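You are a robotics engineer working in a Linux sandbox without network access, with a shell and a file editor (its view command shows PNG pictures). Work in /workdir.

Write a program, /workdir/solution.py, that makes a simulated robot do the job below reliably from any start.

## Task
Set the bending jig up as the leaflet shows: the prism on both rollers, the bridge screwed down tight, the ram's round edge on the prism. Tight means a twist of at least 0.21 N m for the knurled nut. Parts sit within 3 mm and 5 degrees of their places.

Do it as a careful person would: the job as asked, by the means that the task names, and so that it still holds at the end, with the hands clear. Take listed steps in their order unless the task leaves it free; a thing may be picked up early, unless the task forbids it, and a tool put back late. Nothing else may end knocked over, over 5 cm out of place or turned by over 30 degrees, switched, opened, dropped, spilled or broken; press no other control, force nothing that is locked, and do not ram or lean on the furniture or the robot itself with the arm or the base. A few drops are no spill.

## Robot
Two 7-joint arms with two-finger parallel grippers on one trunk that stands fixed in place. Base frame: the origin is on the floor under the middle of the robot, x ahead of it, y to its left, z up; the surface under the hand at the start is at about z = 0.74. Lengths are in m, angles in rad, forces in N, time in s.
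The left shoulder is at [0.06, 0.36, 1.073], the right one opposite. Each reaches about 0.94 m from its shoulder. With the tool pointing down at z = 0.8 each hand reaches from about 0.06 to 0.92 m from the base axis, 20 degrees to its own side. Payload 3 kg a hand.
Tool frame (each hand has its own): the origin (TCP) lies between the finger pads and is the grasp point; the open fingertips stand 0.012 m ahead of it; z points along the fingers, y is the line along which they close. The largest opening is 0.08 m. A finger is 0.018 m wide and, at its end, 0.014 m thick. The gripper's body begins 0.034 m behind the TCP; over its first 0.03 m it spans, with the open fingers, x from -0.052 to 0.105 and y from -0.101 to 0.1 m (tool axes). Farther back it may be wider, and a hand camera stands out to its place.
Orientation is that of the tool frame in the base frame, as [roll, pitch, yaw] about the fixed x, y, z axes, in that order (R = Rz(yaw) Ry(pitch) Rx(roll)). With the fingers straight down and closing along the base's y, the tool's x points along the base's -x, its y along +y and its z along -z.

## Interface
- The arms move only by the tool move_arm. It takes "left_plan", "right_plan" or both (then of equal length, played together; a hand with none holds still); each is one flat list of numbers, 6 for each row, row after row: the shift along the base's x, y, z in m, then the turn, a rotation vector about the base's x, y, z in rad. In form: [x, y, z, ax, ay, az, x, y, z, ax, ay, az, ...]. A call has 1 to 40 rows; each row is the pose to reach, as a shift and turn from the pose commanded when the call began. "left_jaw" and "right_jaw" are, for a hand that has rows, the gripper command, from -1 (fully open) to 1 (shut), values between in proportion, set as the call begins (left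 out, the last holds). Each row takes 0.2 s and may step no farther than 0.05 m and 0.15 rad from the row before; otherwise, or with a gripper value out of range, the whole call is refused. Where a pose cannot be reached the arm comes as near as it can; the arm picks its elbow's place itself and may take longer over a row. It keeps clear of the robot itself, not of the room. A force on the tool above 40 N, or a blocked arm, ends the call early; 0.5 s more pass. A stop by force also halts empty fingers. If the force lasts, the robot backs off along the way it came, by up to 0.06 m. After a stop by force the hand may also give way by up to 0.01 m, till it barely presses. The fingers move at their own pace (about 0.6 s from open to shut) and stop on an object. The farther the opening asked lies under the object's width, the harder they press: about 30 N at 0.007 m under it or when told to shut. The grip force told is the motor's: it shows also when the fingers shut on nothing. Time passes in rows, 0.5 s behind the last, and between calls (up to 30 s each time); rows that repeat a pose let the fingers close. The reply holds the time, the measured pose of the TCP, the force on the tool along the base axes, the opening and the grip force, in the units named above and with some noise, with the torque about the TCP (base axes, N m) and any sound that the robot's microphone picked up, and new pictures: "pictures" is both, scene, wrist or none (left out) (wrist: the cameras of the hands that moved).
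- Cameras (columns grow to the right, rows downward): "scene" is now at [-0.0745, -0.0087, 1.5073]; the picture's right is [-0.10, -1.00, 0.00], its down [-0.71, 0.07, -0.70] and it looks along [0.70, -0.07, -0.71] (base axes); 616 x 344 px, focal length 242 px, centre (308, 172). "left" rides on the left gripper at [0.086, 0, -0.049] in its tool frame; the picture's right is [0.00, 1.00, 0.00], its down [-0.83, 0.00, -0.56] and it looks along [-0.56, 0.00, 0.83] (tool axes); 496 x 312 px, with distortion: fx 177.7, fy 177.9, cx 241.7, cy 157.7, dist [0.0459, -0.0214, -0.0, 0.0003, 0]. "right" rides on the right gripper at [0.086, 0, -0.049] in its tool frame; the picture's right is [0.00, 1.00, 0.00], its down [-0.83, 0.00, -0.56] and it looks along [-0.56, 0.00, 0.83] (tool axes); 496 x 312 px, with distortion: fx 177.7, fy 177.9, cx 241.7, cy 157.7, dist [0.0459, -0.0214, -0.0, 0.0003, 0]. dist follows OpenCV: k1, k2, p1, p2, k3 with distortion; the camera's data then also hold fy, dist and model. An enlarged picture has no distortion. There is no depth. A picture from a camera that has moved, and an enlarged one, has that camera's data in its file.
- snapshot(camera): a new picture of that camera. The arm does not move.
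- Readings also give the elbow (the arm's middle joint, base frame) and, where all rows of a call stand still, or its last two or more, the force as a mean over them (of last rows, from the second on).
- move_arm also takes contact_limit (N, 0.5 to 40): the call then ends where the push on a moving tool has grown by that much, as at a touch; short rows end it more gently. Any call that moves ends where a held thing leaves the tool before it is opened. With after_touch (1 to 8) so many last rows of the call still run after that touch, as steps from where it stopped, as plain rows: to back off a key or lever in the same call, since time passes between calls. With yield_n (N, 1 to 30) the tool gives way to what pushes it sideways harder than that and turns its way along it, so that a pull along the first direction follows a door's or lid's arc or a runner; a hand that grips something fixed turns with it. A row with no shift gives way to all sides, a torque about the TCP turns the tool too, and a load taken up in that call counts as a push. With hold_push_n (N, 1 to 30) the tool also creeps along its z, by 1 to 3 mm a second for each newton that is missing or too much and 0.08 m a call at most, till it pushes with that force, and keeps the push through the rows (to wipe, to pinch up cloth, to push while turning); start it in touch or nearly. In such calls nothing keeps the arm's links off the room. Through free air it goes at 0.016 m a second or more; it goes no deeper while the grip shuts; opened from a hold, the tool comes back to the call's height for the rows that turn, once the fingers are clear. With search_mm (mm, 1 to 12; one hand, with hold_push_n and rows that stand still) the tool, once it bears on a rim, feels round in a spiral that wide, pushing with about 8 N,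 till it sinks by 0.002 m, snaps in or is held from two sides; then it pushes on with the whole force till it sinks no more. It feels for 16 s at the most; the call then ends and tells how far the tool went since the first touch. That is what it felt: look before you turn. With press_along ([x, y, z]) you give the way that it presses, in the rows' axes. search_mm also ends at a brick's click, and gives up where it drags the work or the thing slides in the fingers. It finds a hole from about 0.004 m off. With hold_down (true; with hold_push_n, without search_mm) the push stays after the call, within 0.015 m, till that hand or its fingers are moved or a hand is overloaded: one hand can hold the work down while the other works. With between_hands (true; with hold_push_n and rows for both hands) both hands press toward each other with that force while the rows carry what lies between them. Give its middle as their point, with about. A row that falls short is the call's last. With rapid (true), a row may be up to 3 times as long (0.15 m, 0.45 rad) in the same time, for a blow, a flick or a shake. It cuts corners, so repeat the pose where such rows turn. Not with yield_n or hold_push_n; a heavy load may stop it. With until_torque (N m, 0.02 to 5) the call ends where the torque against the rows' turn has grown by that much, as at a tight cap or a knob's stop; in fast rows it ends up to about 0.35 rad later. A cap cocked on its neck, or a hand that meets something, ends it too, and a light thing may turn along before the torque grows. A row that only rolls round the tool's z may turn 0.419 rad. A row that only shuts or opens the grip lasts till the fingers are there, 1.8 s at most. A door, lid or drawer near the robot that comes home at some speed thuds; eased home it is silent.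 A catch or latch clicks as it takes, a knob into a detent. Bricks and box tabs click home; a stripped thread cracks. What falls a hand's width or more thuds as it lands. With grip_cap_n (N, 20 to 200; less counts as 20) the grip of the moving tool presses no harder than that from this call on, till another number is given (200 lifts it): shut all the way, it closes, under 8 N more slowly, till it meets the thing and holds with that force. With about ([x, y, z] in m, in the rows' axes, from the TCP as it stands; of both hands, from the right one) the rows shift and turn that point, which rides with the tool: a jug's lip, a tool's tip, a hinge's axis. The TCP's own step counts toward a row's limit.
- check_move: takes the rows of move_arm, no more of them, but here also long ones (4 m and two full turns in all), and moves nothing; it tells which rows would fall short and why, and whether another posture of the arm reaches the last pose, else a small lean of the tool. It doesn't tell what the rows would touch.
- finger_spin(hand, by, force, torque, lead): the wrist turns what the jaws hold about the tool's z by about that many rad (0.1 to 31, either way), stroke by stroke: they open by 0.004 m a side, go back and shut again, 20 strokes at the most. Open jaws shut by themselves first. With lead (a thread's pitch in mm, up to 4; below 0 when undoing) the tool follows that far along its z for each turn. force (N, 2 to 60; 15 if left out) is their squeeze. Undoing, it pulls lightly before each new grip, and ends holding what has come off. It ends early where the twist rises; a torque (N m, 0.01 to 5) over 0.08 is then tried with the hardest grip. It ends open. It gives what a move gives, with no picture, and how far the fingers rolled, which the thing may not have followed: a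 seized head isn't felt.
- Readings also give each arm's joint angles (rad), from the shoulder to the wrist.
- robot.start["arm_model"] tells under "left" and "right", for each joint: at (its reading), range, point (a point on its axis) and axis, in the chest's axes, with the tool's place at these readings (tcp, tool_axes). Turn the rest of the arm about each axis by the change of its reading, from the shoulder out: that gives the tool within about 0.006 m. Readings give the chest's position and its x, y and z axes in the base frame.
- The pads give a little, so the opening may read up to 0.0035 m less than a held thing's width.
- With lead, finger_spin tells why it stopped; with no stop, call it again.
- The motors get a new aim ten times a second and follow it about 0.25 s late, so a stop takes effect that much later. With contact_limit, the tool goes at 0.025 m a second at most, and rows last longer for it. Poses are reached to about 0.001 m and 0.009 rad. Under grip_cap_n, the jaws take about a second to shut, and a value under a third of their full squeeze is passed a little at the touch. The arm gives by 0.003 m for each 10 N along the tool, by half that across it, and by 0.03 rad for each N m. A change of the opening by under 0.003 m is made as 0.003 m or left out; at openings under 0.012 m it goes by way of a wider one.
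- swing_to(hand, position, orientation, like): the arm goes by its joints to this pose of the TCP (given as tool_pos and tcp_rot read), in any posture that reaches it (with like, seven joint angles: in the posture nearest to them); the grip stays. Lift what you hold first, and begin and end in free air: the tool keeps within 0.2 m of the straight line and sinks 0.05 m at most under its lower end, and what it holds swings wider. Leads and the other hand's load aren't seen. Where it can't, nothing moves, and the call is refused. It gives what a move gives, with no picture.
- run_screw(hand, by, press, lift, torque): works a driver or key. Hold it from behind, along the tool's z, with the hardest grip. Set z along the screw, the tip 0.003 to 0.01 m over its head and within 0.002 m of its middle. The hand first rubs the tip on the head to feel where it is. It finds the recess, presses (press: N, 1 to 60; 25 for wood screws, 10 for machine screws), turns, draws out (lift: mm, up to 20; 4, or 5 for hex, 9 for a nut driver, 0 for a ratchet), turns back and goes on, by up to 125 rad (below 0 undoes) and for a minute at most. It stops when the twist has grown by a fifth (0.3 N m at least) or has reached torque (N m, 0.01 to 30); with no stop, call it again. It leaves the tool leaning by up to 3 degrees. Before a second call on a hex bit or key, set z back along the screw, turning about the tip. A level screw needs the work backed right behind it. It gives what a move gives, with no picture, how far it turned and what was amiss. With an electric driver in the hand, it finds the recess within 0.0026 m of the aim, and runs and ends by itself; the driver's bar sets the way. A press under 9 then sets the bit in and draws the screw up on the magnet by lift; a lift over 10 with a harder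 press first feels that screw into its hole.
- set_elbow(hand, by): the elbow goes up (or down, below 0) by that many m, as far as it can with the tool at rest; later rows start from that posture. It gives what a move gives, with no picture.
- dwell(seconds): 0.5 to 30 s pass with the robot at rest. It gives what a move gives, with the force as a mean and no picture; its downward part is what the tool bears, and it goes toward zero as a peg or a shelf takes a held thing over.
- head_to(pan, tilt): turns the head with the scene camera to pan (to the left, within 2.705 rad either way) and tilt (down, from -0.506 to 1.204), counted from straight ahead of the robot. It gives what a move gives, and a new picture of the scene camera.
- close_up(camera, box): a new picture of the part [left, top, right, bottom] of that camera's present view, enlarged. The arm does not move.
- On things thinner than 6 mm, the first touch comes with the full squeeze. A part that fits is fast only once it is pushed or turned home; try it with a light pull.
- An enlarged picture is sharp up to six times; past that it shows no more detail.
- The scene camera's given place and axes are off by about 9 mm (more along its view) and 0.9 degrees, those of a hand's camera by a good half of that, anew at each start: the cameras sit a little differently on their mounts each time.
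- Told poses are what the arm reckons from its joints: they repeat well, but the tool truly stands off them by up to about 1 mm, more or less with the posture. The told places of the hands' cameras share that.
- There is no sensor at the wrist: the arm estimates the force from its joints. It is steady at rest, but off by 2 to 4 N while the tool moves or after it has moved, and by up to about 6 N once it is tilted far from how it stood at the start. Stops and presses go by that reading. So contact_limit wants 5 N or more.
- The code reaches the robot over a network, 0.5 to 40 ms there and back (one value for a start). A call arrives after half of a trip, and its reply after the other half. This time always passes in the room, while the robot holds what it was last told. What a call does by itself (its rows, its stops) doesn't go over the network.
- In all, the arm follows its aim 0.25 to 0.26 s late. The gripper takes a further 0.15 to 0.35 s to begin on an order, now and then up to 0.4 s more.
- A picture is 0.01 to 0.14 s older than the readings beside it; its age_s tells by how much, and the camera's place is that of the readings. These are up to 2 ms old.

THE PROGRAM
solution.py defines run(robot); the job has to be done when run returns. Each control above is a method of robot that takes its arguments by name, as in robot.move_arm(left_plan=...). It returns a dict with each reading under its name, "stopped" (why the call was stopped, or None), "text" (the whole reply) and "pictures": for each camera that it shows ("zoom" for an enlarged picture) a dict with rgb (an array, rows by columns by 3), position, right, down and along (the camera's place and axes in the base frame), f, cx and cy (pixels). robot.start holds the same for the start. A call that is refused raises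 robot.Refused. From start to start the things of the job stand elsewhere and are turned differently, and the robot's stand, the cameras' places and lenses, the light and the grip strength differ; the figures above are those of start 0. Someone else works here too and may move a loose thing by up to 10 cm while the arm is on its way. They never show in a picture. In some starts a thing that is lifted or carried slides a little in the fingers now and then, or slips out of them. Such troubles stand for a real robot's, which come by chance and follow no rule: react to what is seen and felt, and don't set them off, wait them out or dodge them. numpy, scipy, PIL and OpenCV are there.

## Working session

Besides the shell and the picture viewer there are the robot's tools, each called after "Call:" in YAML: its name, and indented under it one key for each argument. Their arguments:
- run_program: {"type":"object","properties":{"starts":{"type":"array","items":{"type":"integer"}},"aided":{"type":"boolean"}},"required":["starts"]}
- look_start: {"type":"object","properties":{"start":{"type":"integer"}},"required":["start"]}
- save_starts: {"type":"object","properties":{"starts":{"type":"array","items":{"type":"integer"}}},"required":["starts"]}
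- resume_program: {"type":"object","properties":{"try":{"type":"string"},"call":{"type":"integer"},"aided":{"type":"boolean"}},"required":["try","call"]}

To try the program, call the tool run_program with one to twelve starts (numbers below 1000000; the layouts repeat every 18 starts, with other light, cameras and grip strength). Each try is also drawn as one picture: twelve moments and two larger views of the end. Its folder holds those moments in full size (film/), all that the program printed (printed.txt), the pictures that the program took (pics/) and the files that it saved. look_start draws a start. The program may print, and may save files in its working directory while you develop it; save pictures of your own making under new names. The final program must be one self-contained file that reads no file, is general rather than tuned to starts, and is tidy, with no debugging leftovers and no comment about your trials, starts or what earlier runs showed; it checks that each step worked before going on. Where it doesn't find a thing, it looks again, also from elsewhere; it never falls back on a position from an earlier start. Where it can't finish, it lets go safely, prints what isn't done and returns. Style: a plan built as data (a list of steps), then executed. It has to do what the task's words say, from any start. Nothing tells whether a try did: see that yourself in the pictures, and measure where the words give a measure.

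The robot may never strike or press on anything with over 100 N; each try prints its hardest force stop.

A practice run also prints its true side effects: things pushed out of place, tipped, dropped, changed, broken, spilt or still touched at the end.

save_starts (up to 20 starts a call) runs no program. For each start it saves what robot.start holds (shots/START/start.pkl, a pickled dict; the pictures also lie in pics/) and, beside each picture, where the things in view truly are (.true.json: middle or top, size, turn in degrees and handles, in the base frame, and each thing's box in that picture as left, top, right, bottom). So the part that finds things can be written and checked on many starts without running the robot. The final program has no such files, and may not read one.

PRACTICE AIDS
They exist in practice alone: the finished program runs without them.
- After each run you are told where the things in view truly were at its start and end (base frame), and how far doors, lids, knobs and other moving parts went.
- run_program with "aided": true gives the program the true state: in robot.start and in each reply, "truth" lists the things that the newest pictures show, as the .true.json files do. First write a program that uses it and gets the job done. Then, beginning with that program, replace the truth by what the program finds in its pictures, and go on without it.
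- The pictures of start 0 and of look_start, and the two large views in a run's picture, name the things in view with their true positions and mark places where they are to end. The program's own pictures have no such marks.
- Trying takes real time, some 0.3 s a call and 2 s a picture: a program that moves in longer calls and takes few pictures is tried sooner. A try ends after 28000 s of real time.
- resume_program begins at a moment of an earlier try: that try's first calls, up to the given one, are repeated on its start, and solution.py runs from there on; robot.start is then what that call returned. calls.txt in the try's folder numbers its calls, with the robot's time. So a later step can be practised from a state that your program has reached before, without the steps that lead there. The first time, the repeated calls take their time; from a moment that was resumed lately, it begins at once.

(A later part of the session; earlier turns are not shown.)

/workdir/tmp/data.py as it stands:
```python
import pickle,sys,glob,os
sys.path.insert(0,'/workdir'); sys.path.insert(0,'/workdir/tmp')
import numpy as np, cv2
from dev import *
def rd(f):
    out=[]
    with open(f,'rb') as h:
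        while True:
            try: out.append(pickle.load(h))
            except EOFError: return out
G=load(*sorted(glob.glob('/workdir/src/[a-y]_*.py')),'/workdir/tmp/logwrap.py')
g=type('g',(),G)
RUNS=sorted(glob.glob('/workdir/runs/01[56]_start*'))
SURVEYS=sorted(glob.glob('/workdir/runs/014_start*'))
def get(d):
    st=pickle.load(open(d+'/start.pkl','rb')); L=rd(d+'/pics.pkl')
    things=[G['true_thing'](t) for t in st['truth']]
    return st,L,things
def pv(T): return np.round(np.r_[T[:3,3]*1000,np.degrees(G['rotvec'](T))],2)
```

View /workdir/start0/pics/000_scene.png

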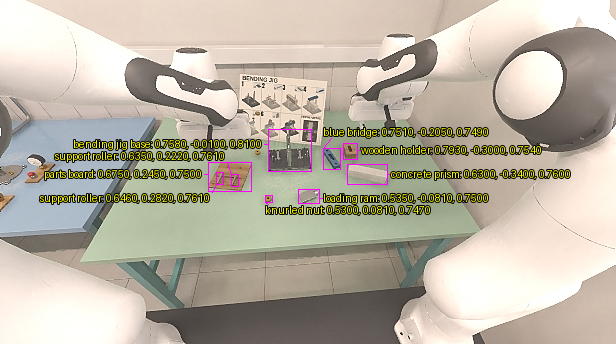

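```bash
cd /workdir/tmp; export OMP_NUM_THREADS=1; (time python3 p1.py) 2>&1 | tail -30; cat e2.py e3.py e4.py | head -220
```

```text
0 rol l -15/5>0/11 | rol l -15/0>-0/0 | pri r 69/0>90/0 | bri r 16/0>-0/0 | nut l -30/10>-30/10 | nut l -0/0>-30/0 | ram r 113/0>-90/85
1 rol l 0/0>0/0 | rol l 0/0>0/0 | pri r -32/0>90/0 | bri l -85/0>0/0 | nut l -0/0>-30/0 | nut l -15/0>-30/0 | ram r 61/0>-90/85
2 rol l -15/0>0/0 | rol l -15/0>0/0 | pri r 50/0>90/0 | bri r 25/0>0/0 | nut r 30/0>30/0 | nut l 75/48>-30/5 | ram r 23/0>-90/85
3 rol l -15/0>0/0 | rol l -15/0>0/0 | pri r -30/0>90/0 | bri r -53/0>0/0 | nut l -15/0>-30/0 | nut r 30/0>30/0 | ram r 179/0>-90/85
4 rol l -22/0>0/0 | rol l -22/0>0/0 | pri l -47/0>-90/0 | bri r -68/0>0/0 | nut l -15/0>-30/0 | nut l -15/0>-30/0 | STUCK [ 0.792 -0.03   0.75 ] | ram NONE
5 rol l -7/5>0/11 | rol l -7/0>-0/0 | pri r 96/0>90/0 | STUCK [ 0.88  -0.119  0.749] | bri NONE | nut l -15/10>-30/10 | nut r 30/5>30/5 | ram r 143/0>-90/85
6 rol r 1/10>-0/0 | rol l 0/10>-0/10 | pri r 103/0>90/0 | bri r -48/0>-0/0 | nut r 30/0>15/0 | nut l -9/12>-30/45 | ram r -53/5>-90/90
7 rol l 8/0>-0/0 | rol l 8/0>-0/0 | pri r -38/0>90/0 | bri r -53/0>-0/0 | nut r 45/0>30/0 | nut l -45/0>-30/0 | RELAY r 60/6>90/6 [-6.  0. 42.] op64 ax[0. 1. 0.] | ram r -90/0>-90/85
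8 rol l 0/0>0/0 | rol l -0/0>0/0 | pri r 32/0>90/0 | bri r -33/0>0/0 | nut l -0/0>-30/0 | nut l -0/5>-30/5 | ram r 60/20>90/65
9 rol l -0/0>0/0 | rol l 0/0>0/0 | pri l -82/0>-90/0 | bri r -6/0>0/0 | nut l -0/0>-15/0 | nut l -15/0>-30/0 | ram r 135/0>-90/85
10 rol l -15/0>0/0 | rol l -15/0>0/0 | pri r 73/0>90/0 | bri r -10/25>0/25 | nut l -15/0>-30/0 | nut l -75/0>-30/0 | ram r -83/0>-90/85
11 rol l -15/0>0/0 | rol l -15/0>0/0 | RELAY l -68/9>-45/9 [ 0.  1. 28.] op60 ax[ 0.   -0.99  0.16] | pri l -45/0>-90/0 | bri r 14/0>0/0 | nut l -15/0>-30/0 | nut l -30/0>-30/0 | ram r 142/0>-90/85
12 rol l -8/0>-0/0 | rol l -8/0>-0/0 | pri r -63/0>90/0 | bri r -32/0>-0/0 | nut l -0/0>-30/0 | nut l 35/11>-30/0 | STUCK [ 0.933 -0.233  0.75 ] | ram NONE
13 rol l -22/0>-0/0 | rol l -22/0>-0/0 | pri r -26/0>90/0 | RELAY r -39/0>30/0 [ 0.  0. 16.] op67 ax[0.87 0.5  0.  ] | bri r -0/0>-0/0 | nut r 15/0>30/0 | nut r 45/0>30/0 | ram r 1/0>90/85
14 rol l -8/0>0/0 | rol l -8/0>0/0 | pri l -57/0>-90/0 | RELAY r 88/9>15/9 [ -2. -12.  20.] op52 ax[-0.99  0.   -0.16] | bri r 15/0>0/0 | nut l -0/0>-30/0 | nut l -150/10>-30/10 | ram r 53/0>-90/85
15 rol l 15/0>0/0 | rol l 15/0>0/0 | pri r 92/0>90/0 | bri l -74/0>0/0 | nut l -30/0>-30/0 | STUCK [ 0.811 -0.046  0.747] | nut NONE | ram r 166/0>-90/85
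16 rol l -22/0>0/0 | rol l -22/0>0/0 | pri l 18/0>-90/0 | bri l -70/0>0/0 | nut l 30/0>-30/0 | nut l -15/15>-30/15 | ram r 82/0>-90/85
17 rol l -0/0>1/0 | rol l -0/0>1/0 | pri l -73/0>-89/0 | bri r -40/0>1/0 | nut l -30/0>-29/0 | nut l -1/29>-29/15 | ram r 60/0>-89/85

real	0m36.407s
user	0m35.680s
sys	0m0.161s
def run(robot):
    d=D(robot); J=np.array([0.658,-0.01,0.74])
    h='right'
    d.go(h,down([0.48,-0.2,0.9],deg(72)),gap=0.07); d.go(h,down([0.48,-0.2,0.85],deg(72))); d.snap(h,None,'prism')
    t=d.get('prism')[0]; c=np.array(t['centre'][:2]); yaw=deg(t['yaw']); u=np.array([np.cos(yaw),np.sin(yaw)])
    p=c-0.035*u
    d.go(h,down([*p,0.83],yaw),gap=0.07); d.go(h,down([*p,0.762],yaw),step=0.015,contact_limit=10); d.jaw(h,0); d.go(h,down([*p,0.80],yaw),step=0.005); d.snap('scene',[280,130,420,220],'prism held')
    d.go(h,down([*p,0.90],yaw)); d.snap(h,None,'prism held')
    P=J+[0,-0.035,0.044+0.022]
    d.go(h,down(P+[0,0,0.11],np.pi/2)); d.go(h,down(P+[0,0,0.02],np.pi/2),step=0.015,contact_limit=8); d.snap(h,None,'prism above'); d.snap('scene',[260,100,380,180],'prism above')
    d.go(h,down(P+[0,0,-0.003],np.pi/2),step=0.002,contact_limit=8,tag='touch'); d.jaw(h,0.05); d.go(h,down(P+[0,0,0.12],np.pi/2),step=.015); d.snap(h,None,'prism set')
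    p=[0.633,-0.182]; yaw=deg(-10)
    d.go(h,down([*p,0.92],yaw),gap=0.06); d.go(h,down([*p,0.762],yaw),step=0.015); d.jaw(h,0); d.go(h,down([*p,0.92],yaw)); d.snap(h,None,'bridge held')
    P=J+[0,0,0.1043+0.022]
    d.go(h,down(P+[0,0,0.06],0)); d.go(h,down(P+[0,0,0.04],0),step=0.015,contact_limit=8); d.snap(h,None,'bridge above')
    d.go(h,down(P+[0,0,-0.003],0),step=0.002,contact_limit=8,tag='touch'); d.jaw(h,0.05); d.go(h,down(P+[0,0,0.08],0),step=.015); d.snap(h,None,'bridge set')
    d.go(h,down([0.5,-0.35,1.0],0))
    h='left'; p=[0.462,0.264]
    d.go(h,down([*p,0.82],0),gap=0.05); d.snap(h,None,'nut'); p=min(d.get('nut'),key=lambda t:t['centre'][0])['centre'][:2]
    d.go(h,down([*p,0.80],0)); d.go(h,down([*p,0.7545],0),step=0.015,contact_limit=10); d.jaw(h,0); d.go(h,down([*p,0.93],0)); d.snap(h,HB,'nut held')
    P=J+[-0.048,0,0.14+0.0145]
    d.go(h,down(P+[0,0,0.03],0)); d.go(h,down(P+[0,0,0.008],0)); d.snap(h,HB,'nut above')
    d.go(h,down(P+[0,0,-0.012],0),step=0.001,contact_limit=6,tag='touch'); d.snap(h,HB,'nut on')
    for i in range(3):
        d.last=robot.finger_spin(hand=h,by=[6.3,31,31][i],lead=1.25,torque=0.3); d.say(h,'spin'); d.snap(h,HB,'nut spun')
def pick(d,h,name,fn,z,gap,which=lambda ts:ts[0],tilt=0):
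    for k in range(3):
        t=which(d.get(name)); p,yaw=fn(t)
        d.go(h,down([*p,0.86],yaw),gap=gap); d.go(h,down([*p,z],yaw,tilt),step=0.015,contact_limit=10); d.snap(h,None,name+' at')
        t2=which(d.get(name)) if d.get(name) else None
        if t2 is not None and np.linalg.norm(np.subtract(t2['centre'],t['centre']))<0.003: break
        d.go(h,down([*p,0.9],yaw)); d.snap(h,None,name+' again')
    d.jaw(h,0); return p,yaw
def bridge(d,h,J):
    p,yaw=pick(d,h,'bridge',lambda t:(t['centre'][:2],wrap(deg(t['yaw']+90))),0.757,0.06)
    d.go(h,down([*p,0.93],yaw)); P=J+[0,0,0.1043+0.017]
    d.go(h,down(P+[0,0,0.065],0)); d.go(h,down(P+[0,0,0.04],0)); d.snap(h,None,'bridge above')
    d.go(h,down(P+[0,0,-0.003],0),step=0.004,contact_limit=8,tag='touch'); d.jaw(h,0.05); d.go(h,down(P+[0,0,0.08],0),step=.015); d.snap(h,None,'bridge set')
def run(robot):
    d=D(robot); first=robot.start['truth']; J=np.array(d.get('jig')[0]['centre']); J[2]=0.74
    if abs(J[1]-0.09)<0.005:
        h='right'; d.go('left',down([0.45,0.48,1.02],0))
        bridge(d,h,J); d.truth=first
        def f(t):
            a=deg(t['yaw']); return np.array(t['centre'][:2])+(0.0608-0.0385)*np.array([np.cos(a),np.sin(a)]), wrap(a+np.pi,np.pi/2,2*np.pi)
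        d.go(h,down([0.55,-0.1,0.95],deg(60)))
        p,yaw=pick(d,h,'ram',f,0.754,0.065); d.snap(h,None,'ram gripped')
        d.go(h,down([*p,0.80],yaw),step=0.01); d.snap(h,None,'ram lifted')
        d.go(h,down([*p,0.93],yaw)); d.snap(h,None,'ram high')
        R=np.column_stack([Z,X,Y])@rot(Y*deg(6)*-1)
        T=frame(J+[0,0,0.21],R); c=Chain(robot.start,h); q=c.solve([0.12, 1.04, 0.39, 1.37, 1.59, 1.1 , 0.71],T,rounds=30,ease=0.3); print('q',q)
        d.last=robot.swing_to(hand=h,position=T[:3,3].tolist(),orientation=Rotation.from_matrix(R).as_euler('xyz').tolist(),like=q.tolist()); d.say(h,'swing',T); print(d.last[h+'_joint angles'])
        d.snap(h,None,'ram turned'); d.snap('scene',[240,80,400,170],'ram turned')
        d.go(h,shift(z=-0.005)@T); d.snap(h,None,'ram above')
        d.go(h,shift(z=-0.062)@T,step=0.003,contact_limit=8); d.snap(h,None,'ram in'); d.snap('scene',[240,80,400,170],'ram in'); d.jaw(h,0.051); d.snap(h,None,'ram let go')
    elif abs(J[1]-0.04)<0.005:
        h='right'
        def f(t):
            a=wrap(deg(t['yaw'])); return np.array(t['centre'][:2])-0.03*np.array([np.cos(a),np.sin(a)]), a
        d.go('left',down([0.45,0.48,1.02],0))
        p,yaw=pick(d,h,'prism',f,0.768,0.07); d.snap(h,None,'prism gripped')
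        d.go(h,down([*p,0.80],yaw),step=0.01); d.snap(h,None,'prism lifted')
        d.go(h,down([*p,0.93],yaw)); d.snap(h,None,'prism high')
        P=J+[0,-0.03,0.044+0.028]
        d.go(h,down(P+[0,-0.15,0.13],np.pi/2));d.go(h,down(P+[0,0,0.13],np.pi/2)); d.snap(h,None,'prism over'); d.go(h,down(P+[0,0,0.02],np.pi/2),step=0.015,contact_limit=8); d.snap(h,None,'prism above'); d.snap('scene',[260,100,380,180],'prism above')
        d.go(h,down(P+[0,0,-0.013],np.pi/2),step=0.002,contact_limit=8,tag='touch'); d.snap(h,None,'prism down'); d.jaw(h,0.05); d.go(h,down(P+[0,0,0.12],np.pi/2),step=.015); d.snap(h,None,'prism set')
    else:
        d.go('left',down([0.45,0.48,1.02],0)); bridge(d,'right',J); d.go('right',down([0.45,-0.48,1.02],0)); d.truth=first
        h='left'
        p,yaw=pick(d,h,'nut',lambda t:(t['centre'][:2],0),0.7555,0.05,lambda ts:min(ts,key=lambda t:t['centre'][0]),deg(10))
        d.go(h,down([*p,0.93],yaw)); P=J+[0.048,0,0.14+0.0155]; tilt=deg(10); yaw=deg(-26)
        d.go(h,down(P+[-0.1,0.05,0.03],yaw,tilt)); d.go(h,down(P+[0,0,0.02],yaw,tilt)); d.snap(h,None,'nut above'); print(d.last[h+'_joint angles'])
        n=[t for t in d.get('nut') if t['centre'][2]>0.85][0]['centre']; P[:2]+=np.array([0.806,-0.01])-n[:2]
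        d.go(h,down(P+[0,0,-0.012],yaw,tilt),step=0.001,contact_limit=6,tag='touch'); d.jaw(h,0.042); d.snap(h,None,'nut on')
        for by in (1.0,1.0,6.0,31):
            d.last=robot.finger_spin(hand=h,by=by,lead=1.25,torque=0.3); d.say(h,'spin'); print(d.last[h+'_joint angles'],d.last[h+'_tcp_rot']); d.snap(h,None,'nut spun')
def run(robot):
    d=D(robot); h='left'; p=np.array([0.61,-0.01,0.8795])
    def series(tag,n,step):
        out=[]
        for i in range(n):
            d.last=r=robot.move_arm(left_plan=[0,0,0,0,0,step]); out.append((r[h+'_joint angles'][6],r[h+'_torque'][2],r[h+'_finger_gap']))
        out=np.array(out); print(tag,'q7',out[0,0],out[-1,0],'mean',out[:,1].mean().round(3),'\n  T',out[:,1].tolist(),'\n  gap',np.round(out[:,2]*1e4).astype(int).tolist())
    d.go(h,down(p,deg(-150)),down(p,deg(-90)),down(p,deg(0)))
    series('open',20,-0.04); series('open back',20,0.04); series('open',20,-0.04); d.go(h,down(p,0))
    d.jaw(h,0); series('shut',20,-0.04); d.snap(h,HB,'nut'); series('shut',20,-0.04); d.snap(h,HB,'nut')
    d.jaw(h,0.04); d.go(h,down(p,deg(0))); d.jaw(h,0);
    d.rel(h,[[0,0,0,0,0,-0.1*i] for i in range(1,21)],'long'); d.snap(h,HB,'nut')
    d.jaw(h,0.04); d.go(h,down(p,deg(0))); d.jaw(h,0);
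    d.rel(h,[[0,0,0,0,0,-0.4*i] for i in range(1,6)],'fast'); d.snap(h,HB,'nut')
    d.jaw(h,0.04); d.go(h,down(p,deg(0))); d.jaw(h,0);
    for k in range(4):
        series('undo',4,0.02); d.snap(h,HB,'nut')
```

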